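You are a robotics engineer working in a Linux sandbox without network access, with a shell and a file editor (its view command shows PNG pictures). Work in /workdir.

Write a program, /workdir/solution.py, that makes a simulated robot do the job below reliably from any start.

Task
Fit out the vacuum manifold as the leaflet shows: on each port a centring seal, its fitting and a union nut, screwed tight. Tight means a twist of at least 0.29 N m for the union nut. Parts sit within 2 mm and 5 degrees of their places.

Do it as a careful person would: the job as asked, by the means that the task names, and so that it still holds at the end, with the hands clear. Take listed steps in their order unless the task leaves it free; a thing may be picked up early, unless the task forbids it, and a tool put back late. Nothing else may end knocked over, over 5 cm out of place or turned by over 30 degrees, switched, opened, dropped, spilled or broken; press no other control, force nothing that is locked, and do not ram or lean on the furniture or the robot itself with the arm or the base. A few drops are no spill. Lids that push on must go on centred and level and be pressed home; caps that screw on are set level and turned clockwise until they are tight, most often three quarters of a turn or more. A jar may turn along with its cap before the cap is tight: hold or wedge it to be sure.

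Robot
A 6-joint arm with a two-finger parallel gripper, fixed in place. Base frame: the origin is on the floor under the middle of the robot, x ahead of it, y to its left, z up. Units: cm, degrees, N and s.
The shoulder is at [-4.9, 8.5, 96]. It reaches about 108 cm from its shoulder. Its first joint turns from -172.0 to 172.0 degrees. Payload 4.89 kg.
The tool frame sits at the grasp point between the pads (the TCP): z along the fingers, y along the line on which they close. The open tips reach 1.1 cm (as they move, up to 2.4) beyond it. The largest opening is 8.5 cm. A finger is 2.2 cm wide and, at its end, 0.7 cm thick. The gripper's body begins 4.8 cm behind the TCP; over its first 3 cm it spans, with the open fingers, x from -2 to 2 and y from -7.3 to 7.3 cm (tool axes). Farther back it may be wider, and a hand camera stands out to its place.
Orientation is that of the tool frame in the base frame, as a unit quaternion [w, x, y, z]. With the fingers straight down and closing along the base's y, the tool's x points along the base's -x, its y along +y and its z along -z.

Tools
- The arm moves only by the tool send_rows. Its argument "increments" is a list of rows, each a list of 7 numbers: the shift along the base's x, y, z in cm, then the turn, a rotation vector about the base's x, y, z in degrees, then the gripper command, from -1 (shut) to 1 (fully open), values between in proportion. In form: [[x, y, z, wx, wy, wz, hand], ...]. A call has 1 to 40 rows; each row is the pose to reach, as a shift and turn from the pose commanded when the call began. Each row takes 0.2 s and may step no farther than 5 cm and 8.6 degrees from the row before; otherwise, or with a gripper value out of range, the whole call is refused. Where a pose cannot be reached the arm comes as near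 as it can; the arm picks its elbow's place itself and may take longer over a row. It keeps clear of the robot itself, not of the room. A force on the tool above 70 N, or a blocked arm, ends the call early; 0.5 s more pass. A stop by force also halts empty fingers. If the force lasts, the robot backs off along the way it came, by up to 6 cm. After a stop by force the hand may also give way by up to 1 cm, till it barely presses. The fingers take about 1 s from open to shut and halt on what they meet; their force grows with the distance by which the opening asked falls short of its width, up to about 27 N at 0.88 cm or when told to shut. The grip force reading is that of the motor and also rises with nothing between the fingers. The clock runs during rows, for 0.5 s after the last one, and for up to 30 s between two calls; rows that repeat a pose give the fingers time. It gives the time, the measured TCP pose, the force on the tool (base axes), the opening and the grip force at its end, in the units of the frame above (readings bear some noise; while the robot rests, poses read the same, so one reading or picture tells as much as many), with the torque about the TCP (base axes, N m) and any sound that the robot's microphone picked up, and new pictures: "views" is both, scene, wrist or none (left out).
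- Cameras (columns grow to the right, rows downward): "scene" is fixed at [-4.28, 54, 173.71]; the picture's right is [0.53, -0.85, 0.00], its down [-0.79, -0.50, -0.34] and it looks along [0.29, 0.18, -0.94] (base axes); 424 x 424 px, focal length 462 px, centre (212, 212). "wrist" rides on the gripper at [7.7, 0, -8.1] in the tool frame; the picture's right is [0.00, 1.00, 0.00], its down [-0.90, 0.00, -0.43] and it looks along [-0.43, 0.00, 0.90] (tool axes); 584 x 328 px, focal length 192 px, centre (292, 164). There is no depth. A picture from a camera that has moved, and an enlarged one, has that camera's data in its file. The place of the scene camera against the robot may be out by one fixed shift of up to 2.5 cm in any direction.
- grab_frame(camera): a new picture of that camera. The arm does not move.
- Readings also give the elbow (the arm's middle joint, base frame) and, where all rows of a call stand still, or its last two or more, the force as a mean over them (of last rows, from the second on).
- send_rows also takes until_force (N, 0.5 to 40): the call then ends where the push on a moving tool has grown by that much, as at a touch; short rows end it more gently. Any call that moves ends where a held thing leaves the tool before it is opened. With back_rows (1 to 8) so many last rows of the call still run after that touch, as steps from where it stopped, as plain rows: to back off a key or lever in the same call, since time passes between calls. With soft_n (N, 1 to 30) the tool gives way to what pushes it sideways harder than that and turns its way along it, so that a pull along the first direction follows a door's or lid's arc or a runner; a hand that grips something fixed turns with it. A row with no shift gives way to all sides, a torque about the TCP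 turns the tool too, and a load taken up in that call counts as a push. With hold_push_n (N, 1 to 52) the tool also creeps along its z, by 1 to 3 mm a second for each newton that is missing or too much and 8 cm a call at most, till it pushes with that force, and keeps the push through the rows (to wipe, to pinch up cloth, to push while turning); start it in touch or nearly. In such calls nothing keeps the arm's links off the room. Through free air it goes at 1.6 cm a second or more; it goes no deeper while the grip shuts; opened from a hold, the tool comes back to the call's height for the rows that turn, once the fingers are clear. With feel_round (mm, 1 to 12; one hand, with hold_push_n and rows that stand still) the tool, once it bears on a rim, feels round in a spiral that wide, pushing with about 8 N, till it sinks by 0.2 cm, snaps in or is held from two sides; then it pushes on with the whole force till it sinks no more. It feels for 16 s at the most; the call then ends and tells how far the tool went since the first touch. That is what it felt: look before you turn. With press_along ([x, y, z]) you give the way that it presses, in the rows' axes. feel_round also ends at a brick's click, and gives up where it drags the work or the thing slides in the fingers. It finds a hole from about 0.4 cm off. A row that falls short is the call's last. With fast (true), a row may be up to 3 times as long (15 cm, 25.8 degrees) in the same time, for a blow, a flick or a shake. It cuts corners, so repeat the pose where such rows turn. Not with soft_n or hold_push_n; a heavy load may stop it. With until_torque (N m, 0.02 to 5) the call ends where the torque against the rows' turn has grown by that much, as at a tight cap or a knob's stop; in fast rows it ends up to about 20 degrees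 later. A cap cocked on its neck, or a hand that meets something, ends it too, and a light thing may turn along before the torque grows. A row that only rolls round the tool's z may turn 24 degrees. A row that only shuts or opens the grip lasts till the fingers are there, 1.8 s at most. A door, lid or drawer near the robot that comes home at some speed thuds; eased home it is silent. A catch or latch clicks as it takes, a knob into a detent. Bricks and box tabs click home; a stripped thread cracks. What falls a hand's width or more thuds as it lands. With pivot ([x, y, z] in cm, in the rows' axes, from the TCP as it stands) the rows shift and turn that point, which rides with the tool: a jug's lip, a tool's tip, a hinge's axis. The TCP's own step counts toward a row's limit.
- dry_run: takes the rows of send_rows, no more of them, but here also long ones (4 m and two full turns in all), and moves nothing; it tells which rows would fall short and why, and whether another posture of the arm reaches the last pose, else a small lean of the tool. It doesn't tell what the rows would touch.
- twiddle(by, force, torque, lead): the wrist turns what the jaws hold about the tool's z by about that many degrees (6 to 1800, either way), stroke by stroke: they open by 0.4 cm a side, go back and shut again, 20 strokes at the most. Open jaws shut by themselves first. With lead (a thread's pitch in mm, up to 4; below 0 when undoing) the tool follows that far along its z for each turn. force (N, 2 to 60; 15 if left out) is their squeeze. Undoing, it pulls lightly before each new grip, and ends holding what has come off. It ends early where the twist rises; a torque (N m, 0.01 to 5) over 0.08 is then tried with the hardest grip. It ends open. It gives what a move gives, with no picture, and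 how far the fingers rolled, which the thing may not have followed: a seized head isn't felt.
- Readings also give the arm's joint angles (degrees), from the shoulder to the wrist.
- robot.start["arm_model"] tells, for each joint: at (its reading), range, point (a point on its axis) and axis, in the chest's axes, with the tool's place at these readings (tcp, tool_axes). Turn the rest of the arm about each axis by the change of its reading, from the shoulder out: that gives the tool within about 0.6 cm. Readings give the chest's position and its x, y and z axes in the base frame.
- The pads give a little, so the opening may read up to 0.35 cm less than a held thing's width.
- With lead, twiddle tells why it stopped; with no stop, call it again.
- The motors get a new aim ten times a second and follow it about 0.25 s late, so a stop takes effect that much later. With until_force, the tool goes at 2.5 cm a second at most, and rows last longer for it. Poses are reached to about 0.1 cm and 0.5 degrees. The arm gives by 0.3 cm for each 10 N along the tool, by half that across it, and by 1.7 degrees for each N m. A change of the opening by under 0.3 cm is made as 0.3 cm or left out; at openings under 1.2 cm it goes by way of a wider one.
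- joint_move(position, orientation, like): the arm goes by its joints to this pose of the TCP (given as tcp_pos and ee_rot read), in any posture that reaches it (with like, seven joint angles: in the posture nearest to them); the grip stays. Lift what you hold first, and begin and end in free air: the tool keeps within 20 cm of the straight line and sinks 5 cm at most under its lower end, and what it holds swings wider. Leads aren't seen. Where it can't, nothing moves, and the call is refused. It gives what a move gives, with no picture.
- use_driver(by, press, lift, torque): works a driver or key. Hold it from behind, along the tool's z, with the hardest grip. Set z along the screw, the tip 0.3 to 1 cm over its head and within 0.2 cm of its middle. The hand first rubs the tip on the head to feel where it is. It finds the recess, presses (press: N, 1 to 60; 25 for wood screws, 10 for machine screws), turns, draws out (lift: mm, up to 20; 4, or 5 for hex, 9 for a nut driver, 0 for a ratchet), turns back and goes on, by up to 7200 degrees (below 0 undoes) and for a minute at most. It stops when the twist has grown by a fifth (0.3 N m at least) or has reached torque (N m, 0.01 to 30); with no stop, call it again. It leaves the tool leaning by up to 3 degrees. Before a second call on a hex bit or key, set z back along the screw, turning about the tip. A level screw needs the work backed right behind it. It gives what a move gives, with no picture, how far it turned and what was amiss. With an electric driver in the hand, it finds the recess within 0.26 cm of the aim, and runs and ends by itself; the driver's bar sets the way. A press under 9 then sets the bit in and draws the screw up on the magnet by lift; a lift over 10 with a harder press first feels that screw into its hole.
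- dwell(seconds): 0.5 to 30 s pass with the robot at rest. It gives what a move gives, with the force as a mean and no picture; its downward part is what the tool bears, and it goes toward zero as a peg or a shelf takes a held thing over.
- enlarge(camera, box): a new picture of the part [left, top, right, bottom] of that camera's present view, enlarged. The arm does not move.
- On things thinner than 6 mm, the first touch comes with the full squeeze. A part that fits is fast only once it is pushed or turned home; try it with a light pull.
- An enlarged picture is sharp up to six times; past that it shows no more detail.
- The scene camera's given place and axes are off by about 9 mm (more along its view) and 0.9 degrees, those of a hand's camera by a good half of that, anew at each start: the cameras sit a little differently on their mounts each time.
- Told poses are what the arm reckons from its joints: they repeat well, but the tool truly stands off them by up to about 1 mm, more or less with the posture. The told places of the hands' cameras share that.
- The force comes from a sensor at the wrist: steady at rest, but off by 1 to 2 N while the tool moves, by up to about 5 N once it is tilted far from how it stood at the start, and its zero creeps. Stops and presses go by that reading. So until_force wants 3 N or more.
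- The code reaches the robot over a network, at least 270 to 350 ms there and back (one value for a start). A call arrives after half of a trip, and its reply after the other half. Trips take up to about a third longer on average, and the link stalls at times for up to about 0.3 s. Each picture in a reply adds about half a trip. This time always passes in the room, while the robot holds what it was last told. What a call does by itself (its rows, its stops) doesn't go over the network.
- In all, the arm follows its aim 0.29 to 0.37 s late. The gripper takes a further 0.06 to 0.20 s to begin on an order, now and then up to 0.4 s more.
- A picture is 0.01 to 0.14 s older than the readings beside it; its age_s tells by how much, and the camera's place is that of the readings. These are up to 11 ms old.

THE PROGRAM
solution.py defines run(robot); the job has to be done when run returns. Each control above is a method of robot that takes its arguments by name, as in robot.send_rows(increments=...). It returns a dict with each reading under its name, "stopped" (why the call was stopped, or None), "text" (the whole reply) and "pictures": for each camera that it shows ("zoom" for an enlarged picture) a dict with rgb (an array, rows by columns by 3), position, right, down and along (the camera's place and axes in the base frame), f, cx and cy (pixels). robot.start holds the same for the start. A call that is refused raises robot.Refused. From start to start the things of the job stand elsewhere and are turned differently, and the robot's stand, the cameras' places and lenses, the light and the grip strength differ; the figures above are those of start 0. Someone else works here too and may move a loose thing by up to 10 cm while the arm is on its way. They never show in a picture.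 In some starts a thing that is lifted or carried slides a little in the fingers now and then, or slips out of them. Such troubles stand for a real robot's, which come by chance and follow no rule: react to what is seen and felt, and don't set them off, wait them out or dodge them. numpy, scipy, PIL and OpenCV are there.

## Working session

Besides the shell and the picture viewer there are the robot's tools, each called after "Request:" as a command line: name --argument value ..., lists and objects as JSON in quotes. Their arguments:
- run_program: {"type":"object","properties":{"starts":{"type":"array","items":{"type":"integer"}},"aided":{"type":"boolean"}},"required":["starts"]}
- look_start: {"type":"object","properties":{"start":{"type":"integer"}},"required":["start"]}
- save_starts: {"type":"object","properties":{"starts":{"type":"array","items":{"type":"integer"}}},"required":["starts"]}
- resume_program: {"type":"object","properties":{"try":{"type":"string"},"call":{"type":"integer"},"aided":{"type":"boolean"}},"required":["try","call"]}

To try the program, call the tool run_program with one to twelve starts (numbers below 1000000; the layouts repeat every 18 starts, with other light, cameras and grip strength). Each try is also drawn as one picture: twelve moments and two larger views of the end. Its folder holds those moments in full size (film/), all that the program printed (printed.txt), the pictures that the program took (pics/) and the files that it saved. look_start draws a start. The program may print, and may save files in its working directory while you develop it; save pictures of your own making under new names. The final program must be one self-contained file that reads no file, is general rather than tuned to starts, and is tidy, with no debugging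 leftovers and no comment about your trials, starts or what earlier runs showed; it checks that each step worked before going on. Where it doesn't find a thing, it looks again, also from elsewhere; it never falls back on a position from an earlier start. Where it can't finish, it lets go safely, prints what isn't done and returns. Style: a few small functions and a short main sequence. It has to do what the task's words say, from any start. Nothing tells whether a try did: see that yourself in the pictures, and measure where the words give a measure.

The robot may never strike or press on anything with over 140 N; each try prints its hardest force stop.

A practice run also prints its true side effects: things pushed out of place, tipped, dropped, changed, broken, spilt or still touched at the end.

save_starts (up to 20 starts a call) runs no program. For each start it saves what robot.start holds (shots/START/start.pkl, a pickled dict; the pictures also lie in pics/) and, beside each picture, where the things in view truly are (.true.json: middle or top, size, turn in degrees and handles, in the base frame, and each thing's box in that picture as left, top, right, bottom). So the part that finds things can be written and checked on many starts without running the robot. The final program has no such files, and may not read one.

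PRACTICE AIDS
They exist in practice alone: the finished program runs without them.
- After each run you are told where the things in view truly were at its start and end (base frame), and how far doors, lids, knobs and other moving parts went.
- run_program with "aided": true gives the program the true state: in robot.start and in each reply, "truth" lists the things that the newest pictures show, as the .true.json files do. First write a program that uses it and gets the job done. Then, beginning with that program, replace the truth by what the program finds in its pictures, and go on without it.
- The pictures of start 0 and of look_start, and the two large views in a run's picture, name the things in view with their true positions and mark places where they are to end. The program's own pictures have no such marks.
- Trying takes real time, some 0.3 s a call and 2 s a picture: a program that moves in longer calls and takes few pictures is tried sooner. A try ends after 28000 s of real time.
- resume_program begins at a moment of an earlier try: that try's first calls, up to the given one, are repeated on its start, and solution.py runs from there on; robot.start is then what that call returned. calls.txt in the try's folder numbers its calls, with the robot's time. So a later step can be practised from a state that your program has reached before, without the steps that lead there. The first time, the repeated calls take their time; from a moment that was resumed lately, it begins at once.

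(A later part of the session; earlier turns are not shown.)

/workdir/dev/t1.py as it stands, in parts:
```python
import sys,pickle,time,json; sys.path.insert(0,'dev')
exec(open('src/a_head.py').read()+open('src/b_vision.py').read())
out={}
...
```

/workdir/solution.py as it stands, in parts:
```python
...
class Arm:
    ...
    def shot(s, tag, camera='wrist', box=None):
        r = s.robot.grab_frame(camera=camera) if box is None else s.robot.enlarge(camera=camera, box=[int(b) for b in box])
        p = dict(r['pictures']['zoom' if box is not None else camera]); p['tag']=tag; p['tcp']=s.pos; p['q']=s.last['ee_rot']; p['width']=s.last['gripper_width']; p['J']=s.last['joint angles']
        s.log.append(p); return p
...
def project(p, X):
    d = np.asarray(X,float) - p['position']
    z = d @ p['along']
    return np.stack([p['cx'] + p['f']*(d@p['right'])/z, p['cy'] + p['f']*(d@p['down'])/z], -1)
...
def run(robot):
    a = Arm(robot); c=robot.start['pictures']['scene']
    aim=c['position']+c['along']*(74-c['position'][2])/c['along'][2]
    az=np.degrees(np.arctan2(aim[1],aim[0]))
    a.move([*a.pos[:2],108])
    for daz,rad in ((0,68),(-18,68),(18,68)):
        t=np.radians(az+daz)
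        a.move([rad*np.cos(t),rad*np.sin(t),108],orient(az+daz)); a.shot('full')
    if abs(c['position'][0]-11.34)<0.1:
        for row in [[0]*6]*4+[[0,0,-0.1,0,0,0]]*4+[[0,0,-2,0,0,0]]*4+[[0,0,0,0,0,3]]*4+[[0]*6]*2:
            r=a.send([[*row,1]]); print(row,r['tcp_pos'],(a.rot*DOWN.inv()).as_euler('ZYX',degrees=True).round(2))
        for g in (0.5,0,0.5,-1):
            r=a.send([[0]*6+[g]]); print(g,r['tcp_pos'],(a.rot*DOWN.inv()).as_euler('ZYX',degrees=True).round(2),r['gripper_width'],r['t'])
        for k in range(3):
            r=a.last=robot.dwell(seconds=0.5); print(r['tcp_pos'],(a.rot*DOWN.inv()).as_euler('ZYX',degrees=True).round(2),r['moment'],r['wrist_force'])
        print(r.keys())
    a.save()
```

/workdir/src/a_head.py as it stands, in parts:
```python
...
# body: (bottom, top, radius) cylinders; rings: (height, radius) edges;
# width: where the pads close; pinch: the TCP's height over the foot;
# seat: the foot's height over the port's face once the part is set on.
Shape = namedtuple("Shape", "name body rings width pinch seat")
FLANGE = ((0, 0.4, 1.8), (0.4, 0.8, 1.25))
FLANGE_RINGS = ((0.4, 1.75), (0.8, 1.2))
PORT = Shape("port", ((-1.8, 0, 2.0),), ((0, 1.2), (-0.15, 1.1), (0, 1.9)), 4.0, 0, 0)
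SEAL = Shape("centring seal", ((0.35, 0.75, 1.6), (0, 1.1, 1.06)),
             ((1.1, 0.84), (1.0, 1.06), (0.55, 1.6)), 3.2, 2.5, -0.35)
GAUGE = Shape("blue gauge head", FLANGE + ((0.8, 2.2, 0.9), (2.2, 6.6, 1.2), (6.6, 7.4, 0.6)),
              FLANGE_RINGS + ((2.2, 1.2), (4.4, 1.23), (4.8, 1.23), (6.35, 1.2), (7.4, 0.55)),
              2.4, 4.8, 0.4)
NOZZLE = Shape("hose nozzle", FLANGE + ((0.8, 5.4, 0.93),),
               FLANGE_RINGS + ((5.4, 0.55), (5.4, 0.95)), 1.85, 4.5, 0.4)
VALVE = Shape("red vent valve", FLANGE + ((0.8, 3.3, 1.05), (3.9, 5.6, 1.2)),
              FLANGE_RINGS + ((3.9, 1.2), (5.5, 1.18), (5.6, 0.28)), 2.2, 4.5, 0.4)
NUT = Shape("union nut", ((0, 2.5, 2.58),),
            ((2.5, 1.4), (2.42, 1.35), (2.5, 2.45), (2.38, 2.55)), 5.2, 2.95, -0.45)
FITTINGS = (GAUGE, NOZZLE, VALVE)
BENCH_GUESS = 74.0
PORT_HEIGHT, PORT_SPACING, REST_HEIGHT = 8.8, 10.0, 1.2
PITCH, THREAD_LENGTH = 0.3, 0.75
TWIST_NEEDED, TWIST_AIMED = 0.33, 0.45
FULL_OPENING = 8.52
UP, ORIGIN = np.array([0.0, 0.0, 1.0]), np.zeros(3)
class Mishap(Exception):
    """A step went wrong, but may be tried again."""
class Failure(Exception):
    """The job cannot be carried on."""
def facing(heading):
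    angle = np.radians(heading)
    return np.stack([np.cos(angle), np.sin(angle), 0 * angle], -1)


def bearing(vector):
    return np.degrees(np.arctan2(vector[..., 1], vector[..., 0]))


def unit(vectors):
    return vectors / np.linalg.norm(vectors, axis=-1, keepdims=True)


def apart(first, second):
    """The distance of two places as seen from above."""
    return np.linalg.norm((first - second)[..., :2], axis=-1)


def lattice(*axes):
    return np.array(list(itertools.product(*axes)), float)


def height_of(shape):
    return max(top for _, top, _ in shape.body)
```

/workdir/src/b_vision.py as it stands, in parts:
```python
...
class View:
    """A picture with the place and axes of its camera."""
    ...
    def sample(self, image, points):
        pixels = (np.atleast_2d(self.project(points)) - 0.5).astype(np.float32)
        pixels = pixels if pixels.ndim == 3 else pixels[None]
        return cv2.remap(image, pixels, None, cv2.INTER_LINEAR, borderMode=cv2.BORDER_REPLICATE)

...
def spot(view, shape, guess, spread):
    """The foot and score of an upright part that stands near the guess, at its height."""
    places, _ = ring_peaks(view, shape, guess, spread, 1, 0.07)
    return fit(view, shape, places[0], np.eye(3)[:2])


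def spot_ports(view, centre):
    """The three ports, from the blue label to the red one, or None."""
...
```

```bash
cd /workdir && python - <<'E'
s=open('src/a_head.py').read()
s=s.replace('''# width: where the pads close; pinch: the TCP's height over the foot;
# seat: the foot's height over the port's face once the part is set on.
Shape = namedtuple("Shape", "name body rings width pinch seat")''','''# pinch: (width, height, tool z) of the place where the pads close;
# seat: the foot's height over the port's face once the part is set on.
Shape = namedtuple("Shape", "name body rings pinch seat")
Part = namedtuple("Part", "shape foot")''')
s=s.replace("4.0, 0, 0)","None, 0)").replace("3.2, 2.5, -0.35)","(3.2, 0.55, 1.95), -0.35)").replace("2.4, 4.8, 0.4)","(2.4, 4.8, 0), 0.4)").replace("1.85, 4.5, 0.4)","(1.85, 4.5, 0), 0.4)").replace("2.2, 4.5, 0.4)","(2.2, 4.5, 0), 0.4)").replace("5.2, 2.95, -0.45)","(5.2, 2.5, 0.45), -0.45)")
s=s.replace("FULL_OPENING = 8.52","FULL_OPENING, FINGER_GAP, LEAN = 8.52, 1.5, 25")
open('src/a_head.py','w').write(s)
E
cat > src/c_arm.py <<'E'
# ---------------------------------------------------------------- moving

def posture(stances):
    """The tool's orientation in each (heading, tilt)."""
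    return Rotation.from_euler("ZY", np.multiply(stances, (1, -1)) + (0, 180), degrees=True)


def camera_axes(picture):
    return Rotation.from_matrix(np.array([picture[a] for a in ("right", "down", "along")]).T)


def way_between(start, end, grasp, step=4.0, turn=7.5):
    """TCP places and stances on the straight way between two (point, stance) pairs."""
    start, end = np.hstack(start), np.hstack(end)
    shift, swing = np.split(end - start, [3])
    count = np.ceil(max(1, np.linalg.norm(shift) / step, np.linalg.norm(swing) / turn))
    points, stances = np.split(np.linspace(start, end, int(count) + 1), [3], axis=1)
    return points - posture(stances).apply(grasp), stances


class Arm:
    """The arm with its gripper and its hand camera."""

    def __init__(self, robot):
        self.robot, self.state, self.hand = robot, robot.start, 1.0
        self.lens = robot.start["pictures"]["wrist"]
        axes = camera_axes(self.lens)
        self.mount = self.rotation().inv() * axes
        self.camera = np.r_[axes.inv().apply(self.lens["position"] - self.place()), 0, 0, 0]

    def rotation(self):
        return Rotation.from_quat(np.roll(self.state["ee_rot"], -1))

    def place(self, grasp=ORIGIN):
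        return self.state["tcp_pos"] + self.rotation().apply(grasp)

    def stance(self):
        _, across, along = self.rotation().as_matrix().T
        rough = self.state["joint angles"][0] - self.state["joint angles"][6]
        heading = rough + (bearing(across) - rough + 90) % 360 - 180
        return np.array([heading, np.degrees(np.arctan2(along @ facing(heading), -along[2]))])

    def send(self, rows, **stops):
        """Run rows; tells whether they ran to their end."""
        rows = [[*map(float, row), self.hand] for row in rows]
        self.state = self.robot.send_rows(increments=rows, **stops)
        return not self.state["stopped"]

    def move(self, point, stance, grasp=ORIGIN, step=4.0, turn=7.5, start=None, **stops):
        """Bring the grasp to the point; tells whether it got there without a wanted stop."""
        places, stances = way_between(start or (self.place(grasp), self.stance()),
                                      (point, stance), grasp, step, turn)
        turns = posture(stances)
        if start is None:
            places[0] = self.place()
            turns = Rotation.concatenate([self.rotation(), turns[1:]])
        per_call = min(39, int(170 / max(1, np.abs(stances[1] - stances[0]).sum())))
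        for first in range(0, len(places) - 1, per_call):
            later = slice(first + 1, first + 1 + per_call)
            rows = np.hstack([places[later] - places[first],
                              (turns[later] * turns[first].inv()).as_rotvec(degrees=True)])
            if not self.send([*rows, rows[-1]], **stops):
                if stops:
                    return False
                raise Mishap(self.state["stopped"])
        return True

    def grip(self, opening):
        """Open or shut the fingers; gives the opening that they reach."""
        self.hand = float(np.clip(2 * opening / FULL_OPENING - 1, -1, 1))
        self.send([np.zeros(6)])
        return self.state["gripper_width"]

    def snap(self, point=None, half=None):
        """A picture, enlarged to so many cm round the point, with the TCP's place."""
        if point is None:
            return self.robot.grab_frame(camera="wrist")["pictures"]["wrist"], self.place()
        local = (self.rotation() * self.mount).inv().apply(point - self.place()) - self.camera[:3]
        whole, scale = np.array(self.lens["rgb"].shape[1::-1]), self.lens["f"] / max(local[2], 1)
        size = np.round(whole * np.clip(2 * half * scale / whole[1], 1 / 6, 0.9))
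        corner = np.clip(np.round((whole - size) / 2 + scale * local[:2]), 0, whole - size)
        box = [int(edge) for edge in (*corner, *(corner + size))]
        return self.robot.enlarge(camera="wrist", box=box)["pictures"]["zoom"], self.place()

    def view(self, picture, tcp):
        axes = camera_axes(picture)
        return View(picture, tcp + axes.apply(self.camera[:3]),
                    axes * Rotation.from_rotvec(self.camera[3:]))

    def look(self, point=None, half=None):
        return self.view(*self.snap(point, half))


def reachable(places, stances):
    """Whether the elbow and the wrist's roll allow these TCP places and stances."""
    along = posture(stances).apply(UP)
    wrist = places - 24.2 * along - (6, 0, 96)
    out = np.sqrt(np.maximum(apart(wrist, 0) ** 2 - 13.4 ** 2, 1))
    swing = bearing(wrist) - np.degrees(np.arctan2(13.4, out))
    lean = np.arctan2((along * facing(swing)).sum(-1), -along[..., 2])
    stretch = np.hypot(out - 10 * np.cos(lean), wrist[..., 2] - 10 * np.sin(lean))
    return (stretch < 80.5) & (np.abs(swing - stances[..., 0]) < 160)


def hand_balls(opening):
    """Balls (x, y, z, radius in the tool frame) that enclose the hand."""
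    tip, half = np.interp(opening, (3.2, 5.2, 6.4, 8.5), (2.3, 2.0, 1.75, 1.05)), opening / 2
    finger = [(x, half + out, tip - back, radius) for x in (-0.7, 0, 0.7)
              for out, back, radius in ((0.35, 0.45, 0.45), (0.4, 1.3, 0.5), (0.5, 2.3, 0.6))]
    finger += [(0, half + 1.0, tip - 3.8, 1.2), (0, half + 1.6, -3.8, 1.5),
               (0, half + 1.6, -6, 1.6), (0, half + 1.2, -8.2, 1.8), (0, 2, -6.8, 2.2)]
    body = [(0, 0, -12, 4), (0, 0, -18, 4.5), (0, 0, -24, 5.5), (-4.7, 0, -9.9, 2.3),
            (8.3, 0, -9.4, 2.2)]
    return np.vstack([finger, np.multiply(finger, (1, -1, 1, 1)), body])


def clearance(places, stances, balls, columns):
    """For each pose, the gap between the balls and columns (x, y, top, radius)."""
    centres = places[:, None] + balls[:, :3] @ posture(stances).inv().as_matrix()
    gaps = []
    for centre in centres:
        beside = apart(centre[:, None], columns[:, :3]) - columns[:, 3]
        over = centre[:, 2:] - columns[:, 2]
        gap = np.where((beside > 0) & (over > 0), np.hypot(beside, over), np.maximum(beside, over))
        gaps.append((gap - balls[:, 3:]).min())
    return np.array(gaps)


def grasp_of(shape, tilt):
    """Where the foot of an upright part lies in a hand that takes it with this tilt."""
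    _, height, depth = shape.pinch
    aside = -0.7 * tilt / LEAN if shape is NUT else 0
    return (aside, 0, depth) + height * posture((0, tilt)).inv().apply(-UP)


E
cat > src/d_bench.py <<'E'
# ---------------------------------------------------------------- the bench

class Bench:
    """What is known of the bench: the manifold, the loose parts and all that is in the way."""

    def __init__(self, ports):
        self.ports, self.level = ports, ports[1, 2] - PORT_HEIGHT
        self.heading = (bearing(ports[2] - ports[0]) + 90 + 150) % 360 - 150
        self.loose, self.fitted = [], []
        self.fixed = [(*port, 2.0) for port in ports]
        self.fixed += [(*self.place(x, 0, 5.2), 2.1) for x in range(-14, 15)]
        self.fixed += [(*self.place(x, y, 0.8), 1.7) for x in range(-15, 16, 2) for y in (-3, 3)]

    def place(self, right, back, up=0.0):
        """From the manifold's own axes to the base frame."""
        return (self.ports[1] + np.multiply.outer(right, facing(self.heading - 90))
                + np.multiply.outer(back, facing(self.heading))
                + np.multiply.outer(np.subtract(up, PORT_HEIGHT), UP))

    def columns(self, but=None):
        parts = [(*(part.foot + top * UP), radius) for part in self.loose + self.fitted
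                 for _, top, radius in part.shape.body if part is not but]
        seals = [part.foot for part in self.loose if part.shape is SEAL]
        rest = [(*foot, 1.0) for a, b in itertools.permutations(seals, 2) if apart(a, b) < 7
                for foot in np.linspace(a, b + 0.35 * (b - a), 10)]
        return np.array(self.fixed + parts + rest)

    def note_walls(self, view):
        """Whatever lies beyond the bench's two sides counts as a wall."""
        for side in (-1, 1):
            out, back = np.meshgrid(np.arange(20, 70, 0.5), np.arange(-12, 5))
            warmth = np.median(view.warmth(self.place(side * out, back)), axis=0)
            edge = out[0, np.abs(warmth[4:] - warmth[:-4]).argmax() + 2]
            self.fixed.append((*self.place(side * (edge + 1000), 0, 200), 1000))

    def note_leaflet(self, view):
        """Find the leaflet's foot as the best edge between white paper and bench."""
        def on_leaflet(right, up, turn):
            back = np.where(up > 0, 0.53 * up, up)
            return (np.multiply.outer(right, facing(self.heading - 90 + turn))
                    + np.multiply.outer(back, facing(self.heading + turn))
                    + np.multiply.outer(np.maximum(up, 0), UP))

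        paper = lattice((-20.3, -19, -14, -7, 0, 7, 14, 19, 20.3), (0.6, 1.5, 3))
        around = np.vstack([lattice((-20, -14, -7, 0, 7, 14, 20), (-0.6, -2)),
                            lattice((-23, -21.7, 21.7, 23), (0.6, 1.5, 3))])
        feet = self.place(*lattice(np.arange(-25, 25), np.arange(4, 28, 0.5)).T)

        def contrast(turn):
            bright = [view.sample(view.tone[..., 2], feet[:, None] + on_leaflet(*points.T, turn))
                      for points in (paper, around)]
            return bright[0].mean(1) - bright[1].mean(1)

        turn = max(range(-24, 25, 2), key=lambda turn: contrast(turn).max())
        sheet = on_leaflet(*lattice(np.linspace(-20.5, 20.5, 22), np.arange(1.5, 28, 2)).T, turn)
        self.fixed += [(*top, 1.1) for top in feet[contrast(turn).argmax()] + sheet]


def travel(arm, bench, point, stance, grasp=ORIGIN):
    """Rise, cross over everything on the bench, and sink to the point."""
    balls = np.vstack([hand_balls(arm.state["gripper_width"]), (*grasp, 2.6)])
    start, now = arm.place(grasp), arm.stance()
    for height in np.arange(max(start[2], point[2], bench.level + 11), bench.level + 36, 2):
        ends = [np.r_[end[:2], height] for end in (start, point)]
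        way = way_between((ends[0], now), (ends[1], stance), grasp, 1.5)
        if clearance(*way, balls, np.array([c for c in bench.columns() if c[3] < 99])).min() > 1:
            break
    for end, end_stance in ((ends[0], now), (ends[1], stance), (point, stance)):
        if np.linalg.norm(end - arm.place(grasp)) + np.abs(end_stance - arm.stance()).sum() > 1:
            arm.move(end, end_stance, grasp)


def find_ports(arm):
    """Look over the bench, first where the scene camera is aimed, till the manifold shows."""
    scene = arm.robot.start["pictures"]["scene"]
    aim = scene["position"] + scene["along"] * (BENCH_GUESS - scene["position"][2]) / scene["along"][2]
    arm.move(np.r_[arm.place()[:2], BENCH_GUESS + 34], arm.stance())
    for out, aside in lattice((68, 58, 76), (0, -15, 15)):
        heading = bearing(aim) + aside
        arm.move(out * facing(heading) + (BENCH_GUESS + 34) * UP, (heading, 0))
        view = arm.look()
        ports = spot_ports(view, out * facing(heading) + (BENCH_GUESS + PORT_HEIGHT) * UP)
        if ports is not None:
            scale = 2 * PORT_SPACING / apart(ports[0], ports[2])
            return view.position + scale * (ports - view.position)
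    raise Failure("the manifold was not found")


def row_of_ports(pose):
    return pose[:3] + np.outer((-1, 0, 1), PORT_SPACING * facing(pose[3]))


def calibrate(arm, ports):
    """See the ports from several stances; solve for their places and the camera's mount."""
    rough, snaps = Bench(ports), []
    for aside, tilt, height in ((0, 0, 21), (70, 0, 9), (-70, 0, 9), (0, LEAN, 7), (0, 0, 7)):
        heading = rough.heading + aside
        arm.move(ports[1] + height * UP - 0.2 * tilt * facing(heading), (heading, tilt))
        snaps += [(index, *arm.snap(port, 4.5)) for index, port in enumerate(ports)]

    def misses(unknown):
        places, turn = row_of_ports(unknown[6:]), Rotation.from_rotvec(unknown[3:6])
        seen = [camera_axes(picture).inv().apply(places[index] - tcp) - unknown[:3]
                for index, picture, tcp in snaps]
        return np.cross(seen, turn.apply(rays)).ravel()

    unknown = np.r_[arm.camera, ports[1], rough.heading - 90]
    for spread in (2.0, 0.5):
        rays = []
        for index, *snap in snaps:
            view = arm.view(*snap)
            port, _ = spot(view, PORT, row_of_ports(unknown[6:])[index], spread)
            port, _ = fit(view, PORT, port, np.vstack([np.eye(3)[:2], 4 * unit(port - view.position)]))
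            rays.append(unit((port - view.position) @ view.axes))
        unknown = least_squares(misses, unknown, loss="soft_l1", f_scale=0.03).x
        arm.camera = unknown[:6]
    if np.median(np.abs(misses(unknown))) > 0.1:
        raise Failure("the views of the ports do not agree")
    return row_of_ports(unknown[6:])


def study_bench(arm):
    bench = Bench(calibrate(arm, find_ports(arm)))
    arm.move(bench.place(0, 0, 34), (bench.heading, 0))
    view = arm.look()
    bench.note_walls(view)
    bench.note_leaflet(view)
    survey(arm, bench)
    return bench


E
cat > src/e_job.py <<'E'
# ---------------------------------------------------------------- the job

def best_grip(bench, shape, tilts):
    """The loose part of this shape, and the stance, that leave the hand the most room."""
    balls, options = hand_balls(shape.pinch[0] + FINGER_GAP), []
    for part, tilt in itertools.product(bench.loose, tilts):
        if part.shape is shape:
            aside = np.arange(-170, 171, 10)
            stances = lattice(bearing(part.foot) + aside, [tilt])
            places = part.foot - posture(stances).apply(grasp_of(shape, tilt))
            room = clearance(places, stances, balls, bench.columns(but=part))
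            merit = np.minimum(room, 2) - 0.003 * np.abs(aside) - 0.02 * abs(tilt)
            fine = reachable(places, stances) & reachable(places + 14 * UP, stances)
            options += zip(merit[fine], itertools.repeat(part), stances[fine])
    if not options:
        raise Mishap(f"no {shape.name} is to be seen within reach")
    return max(options, key=lambda option: option[0])[1:]


def holding(arm, shape):
    return abs(arm.state["gripper_width"] - shape.pinch[0]) < 0.45


def fetch(arm, bench, shape, tilts):
    """Take a part of this shape from the bench; gives the tilt that it is held with."""
    part, stance = best_grip(bench, shape, tilts)
    grasp = grasp_of(shape, stance[1])
    arm.grip(shape.pinch[0] + FINGER_GAP)
    travel(arm, bench, part.foot + (height_of(shape) + 2) * UP, stance, grasp)
    foot = confirm(arm, part)
    if not arm.move(foot, stance, grasp, step=0.5, until_force=5):
        raise Mishap(f"the hand met something on its way to the {shape.name}")
    arm.grip(0)
    if not holding(arm, shape):
        raise Mishap(f"the fingers missed the {shape.name}")
    bench.loose = [other for other in bench.loose if other is not part]
    return stance[1]


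def set_on(arm, bench, shape, port, heading, tilt):
    """Lower the held part onto the port till it sits; gives its grasp and tilt."""
    seat, grasp = port + shape.seat * UP, grasp_of(shape, tilt)
    tops = [part.foot[2] + height_of(part.shape) for part in bench.fitted if apart(part.foot, port) < 1]
    above = np.r_[port[:2], max(tops, default=port[2]) + 1.2]
    travel(arm, bench, above, (heading, tilt), grasp)
    for nudge in ((0, 0, 0), (0, 0, 0), *0.12 * facing(np.arange(0, 360, 90))):
        grasp, tilt = held_pose(arm, shape, grasp, tilt)
        stance = (heading, tilt)
        arm.move(above + nudge, stance, grasp)
        if arm.move(seat + nudge + 1.1 * UP, stance, grasp, step=0.4, until_force=4):
            arm.move(seat + nudge - 0.4 * UP, stance, grasp, step=0.1, until_force=4)
        if not holding(arm, shape):
            raise Mishap(f"the {shape.name} slipped out of the fingers")
        note("gap", shape.name, arm.place(grasp) - seat, arm.state["wrist_force"])
        if arm.place(grasp)[2] < seat[2] + 0.28:
            return grasp, tilt
        arm.move(above, stance, grasp)
    raise Mishap(f"the {shape.name} does not go onto its port")


def let_go(arm, shape):
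    arm.grip(shape.pinch[0] + FINGER_GAP)
    arm.move(arm.place() + (height_of(shape) + 2) * UP, arm.stance())


def stroke_range(bench, port, tilt):
    """The first and last heading of the longest free clockwise turn of a nut on the port."""
    stances = lattice(bench.heading + np.arange(60, -181, -10), [tilt])
    places = port + (NUT.seat - THREAD_LENGTH) * UP - posture(stances).apply(grasp_of(NUT, tilt))
    columns = bench.columns()
    room = clearance(places, stances, hand_balls(NUT.pinch[0] + FINGER_GAP),
                     columns[apart(columns[:, :3], port) > 4])
    free = (room > 0.8) & reachable(places, stances) & reachable(places + 12 * UP, stances)
    runs = [list(run) for fine, run in itertools.groupby(range(len(free)), free.__getitem__) if fine]
    longest = max(runs, key=len, default=[])
    if len(longest) < 5:
        raise Failure("there is no room to turn the nut")
    return stances[longest[0], 0], stances[longest[-1], 0]


def twist_on(arm, axis):
    """The torque that the wrist reads about the upright through the given point."""
    lever = (arm.place() - axis) / 100
    return arm.state["moment"][2] + np.cross(lever, arm.state["wrist_force"])[2]


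def wrench(arm, foot, heading, tilt, grasp, idle):
    """Turn on in small steps; tells whether the nut stands up to the twist that is needed."""
    twists = []
    for now in heading - 1.5 * np.arange(16):
        arm.move(foot, (now - 1.5, tilt), grasp, start=(foot, (now, tilt)))
        twists.append(twist_on(arm, foot) - idle)
        if twists[-1] > TWIST_AIMED or sum(twist > TWIST_NEEDED for twist in twists) >= 3:
            note("twists", np.array(twists))
            return True
    note("twists", np.array(twists))
    return False


def screw_down(arm, port, first, last, grasp, tilt):
    """Turn the held nut clockwise, stroke by stroke, till it is tight."""
    whole, turned, stiff = 360 * THREAD_LENGTH / PITCH, 0, False

    def foot(angle):
        return port + (NUT.seat - min(angle, whole) * PITCH / 360) * UP

    while turned < whole + 500:
        if stiff and wrench(arm, foot(turned), first, tilt, grasp, idle):
            return
        quick = np.clip(whole - 70 - turned, 0, first - last)
        now, stiff = arm.stance()[0] if stiff else first, False
        for end, turn in ((first - quick, 7.5), (last, 2.5)):
            if now - end > 1 and not stiff:
                start = foot(turned + first - now), (now, tilt)
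                stiff = not arm.move(foot(turned + first - end), (end, tilt), grasp, turn=turn,
                                     start=start, until_torque=0.25)
                now = end
        turned += first - arm.stance()[0]
        note("stroke", turned, stiff, arm.state["moment"], arm.state["wrist_force"], arm.state["gripper_width"])
        arm.grip(NUT.pinch[0] + FINGER_GAP)
        grasp = grasp_of(NUT, tilt)
        arm.move(foot(turned), (first, tilt), grasp)
        arm.move(foot(turned), (first, tilt), grasp)
        idle = twist_on(arm, port)
        arm.grip(0)
        if not holding(arm, NUT):
            raise Mishap("the nut is not on its port")
    raise Failure("the nut does not get tight")


def mount(arm, bench, shape, port, tilts):
    """Fetch one part and put it on the port for good."""
    tilt = fetch(arm, bench, shape, tilts)
    if shape is NUT:
        first, last = stroke_range(bench, port, tilt)
        note("range", first, last, tilt)
        screw_down(arm, port, first, last, *set_on(arm, bench, shape, port, first, tilt))
    else:
        set_on(arm, bench, shape, port, bench.heading, tilt)
    let_go(arm, shape)
    part = Part(shape, port + (shape.seat - THREAD_LENGTH * (shape is NUT)) * UP)
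    inspect(arm, part)
    bench.fitted.append(part)


def install(arm, bench, shape, port):
    tilts = (0,) if shape is SEAL else (0, LEAN)
    if shape is NUT and apart(port, bench.ports[0]) < 1:
        tilts = (LEAN,)
    for _ in range(5):
        try:
            return mount(arm, bench, shape, port, tilts)
        except Mishap as mishap:
            print(f"Trying again: {mishap}.")
            let_go(arm, shape)
            survey(arm, bench)
    raise Failure(f"the {shape.name} could not be fitted")


def run(robot):
    arm = Arm(robot)
    try:
        bench = study_bench(arm)
        for shapes in ((SEAL,) * 3, FITTINGS, (NUT,) * 3):
            for shape, port in zip(shapes, bench.ports):
                install(arm, bench, shape, port)
        print("The manifold is fitted out.")
    except (Failure, Mishap) as failure:
        print(f"Not done: {failure}.")
    arm.move(np.r_[arm.place()[:2], BENCH_GUESS + 34], arm.stance())
E
cat > dev/harness.py <<'E'


# ================================================================ development harness
import pickle as _pk, traceback as _tb, inspect as _insp
np.set_printoptions(precision=2, suppress=True, linewidth=200)
LOG, TRUTH, _ARM = [], {}, []
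_NAMES = {s.name: s for s in (SEAL, GAUGE, NOZZLE, VALVE, NUT)}


def note(*a):
    print(f"[{_ARM[0].state['t']:.0f} c{_ARM[0].robot.calls}]", *[np.round(x, 2) if isinstance(x, (float, np.floating)) else x for x in a])


class _Spy:
    def __init__(s, robot):
        s.r, s.start, s.Refused, s.calls, s.truth = robot, robot.start, robot.Refused, 0, robot.start.get("truth", [])
        s.trace = []
    def __getattr__(s, name):
        def call(**kw):
            r = getattr(s.r, name)(**kw); s.calls += 1
            s.truth = r.get("truth", s.truth)
            s.trace.append((s.calls, name, r.get("t"), r.get("tcp_pos"), r.get("ee_rot"), r.get("gripper_width"), r.get("stopped"), r.get("sound"), r.get("truth")))
            if r.get("sound"): note("SOUND", r["sound"])
            if r.get("stopped") and "as was asked" not in r["stopped"]: note("STOP", r["stopped"])
            return r
        return call


def true_foot(t):
    return np.array([*t["centre"][:2], t["foot_top_z"][0]])


def nearest_truth(arm, shape, point):
    T = [t for t in arm.robot.truth if t["name"] == shape.name]
    return min(T, key=lambda t: np.linalg.norm(true_foot(t) - point), default=None)


_snap = Arm.snap
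def _snap_logged(self, point=None, half=None):
    picture, tcp = _snap(self, point, half)
    tag = [f.function for f in _insp.stack(0)[1:4] if f.function not in ("look", "<listcomp>")][0]
    LOG.append(dict(picture=dict(picture), tcp=tcp, tag=tag, point=point, half=half, camera=self.camera.copy(), truth=self.robot.truth,
                    state={k: v for k, v in self.state.items() if k not in ("pictures", "text", "truth")}, call=self.robot.calls, extra=dict(EXTRA)))
    return picture, tcp
Arm.snap = _snap_logged
EXTRA = {}

_init = Arm.__init__
def _init_logged(self, robot):
    _ARM.append(self); _init(self, robot)
Arm.__init__ = _init_logged

_study = study_bench
def study_bench(arm):
    bench = _study(arm); EXTRA["ports"] = bench.ports; EXTRA["fixed"] = np.array(bench.fixed)
    note("ports", bench.ports[1], bench.heading, "camera", arm.camera[:3], np.degrees(arm.camera[3:]))
    return bench

_best = best_grip
def best_grip(bench, shape, tilts):
    part, stance = _best(bench, shape, tilts)
    room = clearance((part.foot - posture(stance).apply(grasp_of(shape, stance[1])))[None], stance[None], hand_balls(shape.pinch[0] + FINGER_GAP), bench.columns(but=part))
    note("grip", shape.name, part.foot, stance, "room", room)
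    return part, stance

_run = run
def run(robot):
    spy = _Spy(robot)
    try:
        _run(spy)
    except Exception:
        _tb.print_exc(); print(_tb.format_exc())
    finally:
        _pk.dump(dict(log=LOG, trace=spy.trace, extra=EXTRA), open("log.pkl", "wb"))
E
cat > dev/aided.py <<'E'


def survey(arm, bench):
    parts = []
    arm.grip(FULL_OPENING)
    for right, back in ((0, -16), (-28, -16), (-28, 8), (0, 8), (28, 8), (28, -16)):
        centre = bench.place(right, back)
        stance = np.array([bench.heading, 0])
        point = centre + 26 * UP + 2 * facing(bench.heading)
        while not reachable(point, stance):
            point = point - facing(bearing(point))
        travel(arm, bench, point, stance)
        EXTRA["bench"] = bench.ports
        arm.look(centre, 15)
        for t in arm.robot.truth:
            foot = true_foot(t)
            if t["name"] in _NAMES and apart(foot, bench.ports).min() > 1.5 and all(apart(foot, p.foot) > 1 for p in parts) and np.abs(foot - centre)[:2].max() < 20:
                if t["tilt"] > 5: note("TILTED", t); continue
                parts.append(Part(_NAMES[t["name"]], foot))
                zoom_on(arm, foot + height_of(parts[-1].shape) / 2 * UP)
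    bench.loose = parts
    note("survey", len(parts))


def zoom_on(arm, point):
    arm.look(point, 5)


def confirm(arm, part):
    view = arm.look(part.foot + height_of(part.shape) / 2 * UP, 5)
    foot, score = spot(view, part.shape, part.foot, 1.0)
    t = nearest_truth(arm, part.shape, part.foot)
    note("confirm", part.shape.name, "seen-true", None if t is None else foot - true_foot(t), score)
    if t is None or apart(true_foot(t), part.foot) > 1:
        raise Mishap(f"the {part.shape.name} was moved")
    return true_foot(t)


def held_pose(arm, shape, grasp, tilt):
    view = arm.look(arm.place(grasp) + height_of(shape) / 2 * UP, 4.5)
    t = nearest_truth(arm, shape, arm.place(grasp))
    if t is None or not holding(arm, shape):
        raise Mishap("lost")
    foot, score = fit(view, shape, arm.place(grasp), np.eye(3))
    note("held", shape.name, "true-exp", true_foot(t) - arm.place(grasp), "tilt", t["tilt"], "seen-exp", foot - arm.place(grasp), score)
    if np.linalg.norm(true_foot(t) - arm.place(grasp)) > 0.2:
        grasp = arm.rotation().inv().apply(true_foot(t) - arm.place())
    return grasp, tilt


def inspect(arm, part):
    view = arm.look(part.foot + height_of(part.shape) / 2 * UP, 4.5)
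    t = nearest_truth(arm, part.shape, part.foot)
    foot, score = fit(view, part.shape, part.foot, np.eye(3))
    note("inspect", part.shape.name, "true-exp", true_foot(t) - part.foot, "tilt", t["tilt"], "seen-exp", foot - part.foot, score)
    if np.linalg.norm(true_foot(t) - part.foot) > 0.3 or t["tilt"] > 4:
        raise Failure("bad seat")
E
cat > dev/build.sh <<'E'
#!/bin/bash
# usage: build.sh [extra dev files]
cd /workdir; cat src/*.py "$@" > solution.py; python -c "import ast;ast.parse(open('solution.py').read())" && wc -l solution.py
E
chmod +x dev/build.sh; dev/build.sh dev/harness.py dev/aided.py
cat > dev/fake.py <<'E'
# crude kinematic stand-in to catch plain coding errors
import pickle,numpy as np,json
exec(open('solution.py').read())
S=pickle.load(open('shots/12/start.pkl','rb'))
a=Arm(type('R',(),dict(start=S))()); print(a.stance(),a.camera)
P=pickle.load(open('dev/ports.pkl','rb'))
for s in range(18):
    b=Bench(P[s]); L=pickle.load(open(f'runs/{9 if s<12 else 10:03d}_start{s}/log.pkl','rb')); p=L[0]
    v=View(p,p['position'],camera_axes(p)); b.note_walls(v); b.note_leaflet(v)
    T=json.load(open(f'shots/{s}/pics/000_scene.true.json'))['things']
    b.loose=[Part(_NAMES[t['name']],true_foot(t)) for t in T if t['name'] in _NAMES]
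    out=[]
    for sh,tl in ((SEAL,(0,)),(GAUGE,(0,25)),(NOZZLE,(0,25)),(VALVE,(0,25)),(NUT,(25,)),(NUT,(0,25)),(NUT,(0,25))):
        try: part,st=_best(b,sh,tl)
        except Mishap: out.append(None); continue
        room=clearance((part.foot - posture(st).apply(grasp_of(sh, st[1])))[None], st[None], hand_balls(sh.pinch[0] + FINGER_GAP), b.columns(but=part))
        out.append((round(st[0]-bearing(part.foot)),int(st[1]),round(float(room[0]),1)))
        b.loose=[q for q in b.loose if q is not part]
    b.fitted=[Part(sh,p+0.4*UP) for sh,p in zip(FITTINGS,b.ports)]
    rg=[[round(h-b.heading) for h in stroke_range(b,p,t)] for p,t in ((b.ports[0],25),(b.ports[1],0),(b.ports[1],25),(b.ports[2],25))]
    W=[round((np.array(c[:3])-b.ports[1])@facing(b.heading-90)-np.sign((np.array(c[:3])-b.ports[1])@facing(b.heading-90))*1000) for c in b.fixed if c[3]>99]
    print(s,W,out,rg)
E
python dev/fake.py
```

```text
765 solution.py
[-0.11 -0.11] [  0.08  -3.37 -10.53   0.     0.     0.  ]
0 [-47, 42] [(-40, 0, 1.5), (0, 0, 3.5), (-60, 25, 2.5), (0, 25, 3.4), (0, 25, 2.1), (0, 0, 9.2), (-10, 25, 2.2)] [[60, -110], [60, -170], [60, -70], [60, -70]]
1 [-46, 41] [(-80, 0, 1.4), (0, 0, 2.8), (0, 0, 2.2), (0, 0, 10.0), (0, 25, 4.0), (0, 0, 5.6), (0, 0, 4.3)] [[60, -170], [60, -180], [60, -70], [60, -70]]
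2 [-49, 28] [(-70, 0, 1.4), (0, 0, 2.2), (0, 0, 4.0), (0, 0, 4.4), (0, 25, 5.3), (-20, 25, 2.1), (-60, 25, -4.5)] [[60, -150], [60, -160], [60, -70], [60, -70]]
3 [-46, 42] [(-50, 0, 1.5), (0, 0, 4.8), (0, 0, 10.2), (0, 0, 5.0), (0, 25, 3.4), (0, 0, 9.1), (-20, 0, 2.5)] [[60, -160], [60, -170], [60, -70], [60, -70]]
4 [-47, 40] [(-50, 0, 1.4), (0, 0, 7.5), (0, 0, 3.1), (0, 0, 2.5), (0, 25, 5.0), (-50, 0, 2.0), (0, 25, 2.5)] [[60, -160], [60, -170], [60, -70], [60, -70]]
5 [-48, 40] [(-80, 0, 1.4), (0, 0, 3.6), (0, 0, 3.4), (0, 0, 2.9), (0, 25, 5.8), (0, 0, 4.4), (0, 0, 3.9)] [[60, -160], [60, -170], [60, -70], [60, -70]]
6 [-47, 41] [(-60, 0, 1.4), (20, 25, 2.3), (0, 0, 12.3), (0, 0, 2.8), (0, 25, 2.1), (0, 0, 2.5), (0, 0, 3.2)] [[60, -170], [60, -180], [60, -70], [60, -70]]
7 [-48, 42] [(50, 0, 1.5), (-10, 0, 2.0), (0, 0, 3.0), (0, 0, 4.3), (0, 25, 2.8), (0, 0, 5.4), (0, 0, 6.9)] [[60, -150], [60, -160], [60, -70], [60, -70]]
8 [-46, 41] [(-70, 0, 1.4), (0, 0, 2.8), (0, 0, 4.0), (0, 0, 7.0), (0, 25, 6.6), (0, 0, 2.1), (0, 0, 5.0)] [[60, -160], [60, -170], [60, -70], [60, -70]]
9 [-48, 42] [(-60, 0, 1.4), (0, 25, 2.2), (0, 0, 4.7), (0, 0, 8.0), (0, 25, 2.1), (0, 0, 9.6), (0, 0, 3.3)] [[60, -110], [60, -170], [60, -70], [60, -70]]
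10 [-48, 56] [(-70, 0, 1.5), (0, 0, 5.8), (0, 0, 4.7), (0, 0, 3.0), (0, 25, 8.5), (0, 0, 7.0), (0, 0, 1.3)] [[60, -150], [60, -160], [60, -70], [60, -70]]
11 [-47, 40] [(-70, 0, 1.4), (0, 0, 7.3), (0, 0, 2.5), (0, 25, 4.5), (10, 25, 1.9), (-10, 0, 2.0), (-40, 0, 2.6)] [[60, -140], [60, -170], [60, -70], [60, -70]]
12 [-46, 56] [(-60, 0, 1.3), (0, 0, 7.5), (0, 0, 8.2), (0, 0, 8.6), (0, 25, 4.4), (0, 0, 6.5), (0, 0, 2.4)] [[60, -160], [60, -170], [60, -70], [60, -70]]
13 [-47, 40] [(-80, 0, 1.5), (0, 0, 4.0), (0, 0, 9.1), (0, 25, 2.4), (0, 25, 3.5), (0, 0, 5.4), (0, 0, 1.2)] [[60, -150], [60, -160], [60, -70], [60, -70]]
14 [-46, 61] [(-70, 0, 1.4), (0, 0, 2.5), (0, 0, 3.4), (0, 0, 7.3), (0, 25, 10.7), (0, 0, 12.7), (20, 25, 2.2)] [[60, -160], [60, -170], [60, -70], [60, -70]]
15 [-47, 42] [(70, 0, 1.4), (0, 0, 5.4), (0, 0, 8.3), (0, 0, 13.0), (0, 25, 6.1), (0, 0, 5.0), (30, 0, 2.3)] [[60, -160], [60, -170], [60, -70], [60, -70]]
16 [-48, 66] [(-60, 0, 0.8), (0, 0, 4.0), (0, 0, 3.3), (0, 0, 9.3), (0, 25, 8.3), (0, 0, 10.8), (0, 0, 5.6)] [[60, -150], [60, -170], [60, -70], [60, -70]]
17 [-46, 41] [(80, 0, 1.4), (0, 0, 3.0), (0, 0, 2.5), (0, 0, 7.1), (0, 25, 6.3), (0, 0, 4.3), (0, 25, 4.1)] [[60, -150], [60, -160], [60, -70], [60, -70]]
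```

```bash
cd /workdir && python - <<'E'
s=open('src/d_bench.py').read()
s=s.replace('''        """Whatever lies beyond the bench's two sides counts as a wall."""''','''        """Where the brown bench ends sideways in something grey, a wall may stand."""''')
s=s.replace('''            edge = out[0, np.abs(warmth[4:] - warmth[:-4]).argmax() + 2]
            self.fixed.append((*self.place(side * (edge + 1000), 0, 200), 1000))
''','''            drop = warmth[:-4] - warmth[4:]
            if drop.max() > 0.1:
                edge = out[0, drop.argmax() + 2]
                self.fixed.append((*self.place(side * (edge + 1000), 0, 200), 1000))
''')
open('src/d_bench.py','w').write(s)
E
dev/build.sh dev/harness.py dev/aided.py
```

```text
767 solution.py
```

Request:
run_program --starts '[12]' --aided true

```text
start 12: the program ran to its end; ended at 660 s after 292 calls; force stops 0; side effects: none; picture: runs/011_start12/film.png
truly, at the start (base frame, cm): centring seal middle [14.0, 57.6, 75.7], turned 4.0 degrees; blue gauge head middle [-9.3, 50.1, 77.7], turned -109.0 degrees; centring seal middle [20.5, 58.1, 75.7], turned 4.0 degrees; hose nozzle middle [3.5, 50.9, 76.7], turned -50.0 degrees; centring seal middle [27.0, 58.6, 75.7], turned 4.0 degrees; red vent valve middle [-15.4, 74.7, 76.8], turned -161.0 degrees; union nut middle [36.0, 46.7, 75.2], turned 53.0 degrees; union nut middle [23.3, 47.2, 75.2], turned -171.0 degrees; union nut middle [36.4, 56.4, 75.2], turned 1.0 degrees; seal rest middle [20.5, 58.1, 74.6], turned 4.0 degrees
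truly, at the end (base frame, cm): blue gauge head middle [3.1, 67.0, 86.9], turned -122.0 degrees; hose nozzle middle [13.0, 67.0, 85.9], turned -46.0 degrees; red vent valve middle [23.0, 67.0, 86.0], turned -172.0 degrees; union nut middle [23.0, 67.0, 82.8], turned -18.0 degrees; union nut middle [3.0, 67.0, 82.8], turned 95.0 degrees; union nut middle [13.0, 67.0, 82.8], turned -85.0 degrees; seal rest middle [20.5, 58.1, 74.6], turned 4.0 degrees; leaflet middle [4.3, 93.1, 87.3], turned -9.0 degrees
0
[270 c159] held union nut true-exp [0.03 0.01 0.08] tilt 0 seen-exp [ 0.07 -0.05  0.  ] 0.43
[282 c162] gap union nut [-0.05  0.01  0.02] [-1.3, 0.8, -0.2]
[290 c164] stroke 220.17 False [0.12, -0.08, 0.1] [0.3, -4.3, 0.2] 5.12
[314 c171] stroke 440.16 False [0.01, -0.05, 0.12] [2.2, 0.8, -0.3] 5.17
[337 c178] stroke 660.03 False [0.02, -0.27, 0.09] [1.8, -2.9, 1.0] 5.19
[362 c185] stroke 879.58 False [0.26, -0.19, 0.07] [1.2, -0.7, -0.2] 5.17
[376 c191] STOP stopped in row 10: the torque grew by the amount asked; the commanded pose is now the measured one
[379 c191] stroke 899.28 True [-0.19, -0.11, -0.45] [-1.2, -0.1, 0.5] 5.12
[388 c196] twists [0.62]
[391 c199] inspect union nut true-exp [-0.07  0.05  0.05] tilt 0 seen-exp [-0.03 -0.01  0.02] 0.39
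[391 c199] grip union nut [36.4 56.4 74. ] [57.16  0.  ] room [4.68]
[401 c204] confirm union nut seen-true [ 0.04 -0.1   0.  ] 0.57
[407 c206] range 149.88 -80.12 0.0
[414 c210] held union nut true-exp [ 0.07  0.06 -0.03] tilt 0 seen-exp [ 0.04 -0.03 -0.08] 0.49
[424 c213] gap union nut [-0.06  0.02  0.11] [0.1, -0.9, -1.5]
[433 c215] stroke 229.81 False [-0.06, 0.24, 0.0] [1.1, 0.3, 0.1] 5.08
[456 c222] stroke 460.04 False [0.04, 0.03, 0.04] [0.0, 2.9, -0.2] 5.17
[480 c229] stroke 689.94 False [-0.03, -0.05, 0.03] [-1.3, -0.8, 1.6] 5.19
[499 c236] STOP stopped in row 29: the torque grew by the amount asked; the commanded pose is now the measured one
[506 c236] stroke 897.81 True [-0.07, 0.05, -0.44] [0.9, 0.5, 0.2] 5.17
[520 c242] twists [0.64]
[524 c245] inspect union nut true-exp [-0.07  0.07  0.05] tilt 0 seen-exp [-0.03  0.01  0.02] 0.44
[524 c245] grip union nut [36.  46.7 74. ] [52.37  0.  ] room [12.85]
[533 c250] confirm union nut seen-true [-0.02 -0.11  0.  ] 0.58
[539 c252] range 149.88 -90.12 0.0
[547 c256] held union nut true-exp [ 0.1   0.02 -0.11] tilt 0 seen-exp [ 0.12 -0.07 -0.17] 0.5
[557 c259] gap union nut [-0.12  0.07  0.21] [-2.6, 0.9, 0.9]
[566 c261] stroke 240.28 False [0.07, 0.08, 0.04] [0.3, -3.5, 0.5] 5.08
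[589 c268] stroke 480.48 False [0.07, -0.03, 0.04] [0.5, 3.5, 0.3] 5.17
[613 c275] stroke 720.69 False [0.11, 0.12, -0.06] [-0.6, 3.8, 0.0] 5.19
[632 c282] STOP stopped in row 30: the torque grew by the amount asked; the commanded pose is now the measured one
[639 c282] stroke 899.86 True [0.08, 0.03, -0.5] [0.1, 0.5, 0.0] 5.08
[654 c288] twists [0.51]
[657 c291] inspect union nut true-exp [-0.07  0.09  0.05] tilt 0 seen-exp [-0.06  0.02 -0.03] 0.39
The manifold is fitted out.
```

```bash
cd /workdir; head -50 runs/011_start12/printed.txt | cut -c1-200; sed -n 50,66p runs/011_start12/printed.txt | cut -c1-200; ls -la runs/011_start12; df -h /workdir | tail -1
```

```text
[61 c48] survey 9
[61 c48] ports [13.07 66.93 82.75] 89.88 camera [  0.37  -3.1  -10.92] [-0.32  0.23  0.45]
[61 c48] grip centring seal [14.  57.6 75.2] [6.34 0.  ] room [1.44]
[70 c52] confirm centring seal seen-true [ 0.   -0.04  0.  ] 0.65
[82 c58] held centring seal true-exp [-0.07  0.04  0.07] tilt 0 seen-exp [-0.01  0.03 -0.06] 0.6
[89 c61] gap centring seal [-0.05  0.01  0.17] [0.4, 0.0, 0.4]
[92 c64] inspect centring seal true-exp [-0.07  0.05  0.1 ] tilt 0 seen-exp [-0.03 -0.01  0.03] 0.72
[92 c64] grip centring seal [20.5 58.1 75.2] [0.57 0.  ] room [1.42]
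[101 c69] confirm centring seal seen-true [-0.02 -0.08  0.  ] 0.66
[113 c75] held centring seal true-exp [ 0.02  0.06 -0.08] tilt 1 seen-exp [ 0.    0.02 -0.08] 0.57
[120 c78] gap centring seal [0.   0.02 0.2 ] [0.3, -0.2, 0.3]
[123 c81] inspect centring seal true-exp [-0.07  0.07  0.1 ] tilt 0 seen-exp [0.02 0.01 0.04] 0.72
[123 c81] grip centring seal [27.  58.6 75.2] [75.26  0.  ] room [2.19]
[131 c86] confirm centring seal seen-true [-0.02 -0.07  0.  ] 0.64
[141 c92] held centring seal true-exp [-0.1  -0.01 -0.07] tilt 0 seen-exp [ 0.    0.01 -0.14] 0.56
[148 c95] gap centring seal [-0.    0.04  0.16] [0.0, 0.0, 0.6]
[151 c98] inspect centring seal true-exp [-0.07  0.09  0.1 ] tilt 0 seen-exp [ 0.02 -0.03  0.04] 0.73
[151 c98] grip blue gauge head [-9.3 50.1 74. ] [100.52   0.  ] room [7.47]
[160 c103] confirm blue gauge head seen-true [ 0.03 -0.01  0.  ] 0.5
[174 c109] held blue gauge head true-exp [-0.07 -0.05 -0.17] tilt 0 seen-exp [-0.04 -0.11 -0.15] 0.47
[181 c112] gap blue gauge head [0.04 0.04 0.24] [-0.2, 0.2, 1.2]
[184 c115] inspect blue gauge head true-exp [0.03 0.05 0.05] tilt 0 seen-exp [ 0.04 -0.14  0.25] 0.52
[184 c115] grip hose nozzle [ 3.5 50.9 74. ] [86.07  0.  ] room [7.89]
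[192 c120] confirm hose nozzle seen-true [ 0.03 -0.11  0.  ] 0.52
[205 c126] held hose nozzle true-exp [-0.09 -0.09  0.02] tilt 0 seen-exp [ 0.    0.   -0.18] 0.51
[212 c129] gap hose nozzle [0.   0.02 0.07] [0.6, 0.5, 1.1]
[216 c132] inspect hose nozzle true-exp [-0.07  0.07  0.05] tilt 0 seen-exp [ 0.    0.03 -0.13] 0.57
[216 c132] grip red vent valve [-15.4  74.7  74. ] [101.65   0.  ] room [9.22]
[225 c137] confirm red vent valve seen-true [ 0.07 -0.13  0.  ] 0.44
[239 c143] held red vent valve true-exp [ 0.   -0.05 -0.02] tilt 0 seen-exp [-0.03 -0.21  0.05] 0.4
[246 c146] gap red vent valve [0.06 0.   0.08] [0.2, 0.5, -0.1]
[250 c149] inspect red vent valve true-exp [-0.07  0.09  0.05] tilt 0 seen-exp [ 0.01  0.11 -0.19] 0.47
[250 c149] grip union nut [23.3 47.2 74. ] [63.73 25.  ] room [6.25]
[256 c153] confirm union nut seen-true [-0.04 -0.09  0.  ] 0.6
[263 c155] range 149.88 -70.12 25.0
[270 c159] held union nut true-exp [0.03 0.01 0.08] tilt 0 seen-exp [ 0.07 -0.05  0.  ] 0.43
[282 c162] gap union nut [-0.05  0.01  0.02] [-1.3, 0.8, -0.2]
[290 c164] stroke 220.17 False [0.12, -0.08, 0.1] [0.3, -4.3, 0.2] 5.12
[314 c171] stroke 440.16 False [0.01, -0.05, 0.12] [2.2, 0.8, -0.3] 5.17
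[337 c178] stroke 660.03 False [0.02, -0.27, 0.09] [1.8, -2.9, 1.0] 5.19
[362 c185] stroke 879.58 False [0.26, -0.19, 0.07] [1.2, -0.7, -0.2] 5.17
[376 c191] STOP stopped in row 10: the torque grew by the amount asked; the commanded pose is now the measured one
[379 c191] stroke 899.28 True [-0.19, -0.11, -0.45] [-1.2, -0.1, 0.5] 5.12
[388 c196] twists [0.62]
[391 c199] inspect union nut true-exp [-0.07  0.05  0.05] tilt 0 seen-exp [-0.03 -0.01  0.02] 0.39
[391 c199] grip union nut [36.4 56.4 74. ] [57.16  0.  ] room [4.68]
[401 c204] confirm union nut seen-true [ 0.04 -0.1   0.  ] 0.57
[407 c206] range 149.88 -80.12 0.0
[414 c210] held union nut true-exp [ 0.07  0.06 -0.03] tilt 0 seen-exp [ 0.04 -0.03 -0.08] 0.49
[424 c213] gap union nut [-0.06  0.02  0.11] [0.1, -0.9, -1.5]
[424 c213] gap union nut [-0.06  0.02  0.11] [0.1, -0.9, -1.5]
[433 c215] stroke 229.81 False [-0.06, 0.24, 0.0] [1.1, 0.3, 0.1] 5.08
[456 c222] stroke 460.04 False [0.04, 0.03, 0.04] [0.0, 2.9, -0.2] 5.17
[480 c229] stroke 689.94 False [-0.03, -0.05, 0.03] [-1.3, -0.8, 1.6] 5.19
[499 c236] STOP stopped in row 29: the torque grew by the amount asked; the commanded pose is now the measured one
[506 c236] stroke 897.81 True [-0.07, 0.05, -0.44] [0.9, 0.5, 0.2] 5.17
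[520 c242] twists [0.64]
[524 c245] inspect union nut true-exp [-0.07  0.07  0.05] tilt 0 seen-exp [-0.03  0.01  0.02] 0.44
[524 c245] grip union nut [36.  46.7 74. ] [52.37  0.  ] room [12.85]
[533 c250] confirm union nut seen-true [-0.02 -0.11  0.  ] 0.58
[539 c252] range 149.88 -90.12 0.0
[547 c256] held union nut true-exp [ 0.1   0.02 -0.11] tilt 0 seen-exp [ 0.12 -0.07 -0.17] 0.5
[557 c259] gap union nut [-0.12  0.07  0.21] [-2.6, 0.9, 0.9]
[566 c261] stroke 240.28 False [0.07, 0.08, 0.04] [0.3, -3.5, 0.5] 5.08
[589 c268] stroke 480.48 False [0.07, -0.03, 0.04] [0.5, 3.5, 0.3] 5.17
[613 c275] stroke 720.69 False [0.11, 0.12, -0.06] [-0.6, 3.8, 0.0] 5.19
[632 c282] STOP stopped in row 30: the torque grew by the amount asked; the commanded pose is now the measured one
total 34940
drwxr-xr-x  4 agent agent     4096 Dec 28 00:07 .
drwxr-xr-x 28 agent agent     4096 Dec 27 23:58 ..
-rw-r--r--  1 agent agent     6130 Jan  1  1970 calls.txt
drwxr-xr-x  2 agent agent     4096 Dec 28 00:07 film
-rw-r--r--  1 agent agent  1239177 Jan  1  1970 film.png
-rw-r--r--  1 agent agent 34464212 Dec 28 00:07 log.pkl
drwxr-xr-x  2 agent agent     4096 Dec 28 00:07 pics
-rw-r--r--  1 agent agent     5197 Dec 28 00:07 printed.txt
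-rw-r--r--  1 agent agent    35139 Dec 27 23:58 solution.py
/dev/vda        252G  1.7G   80G   3% /
```

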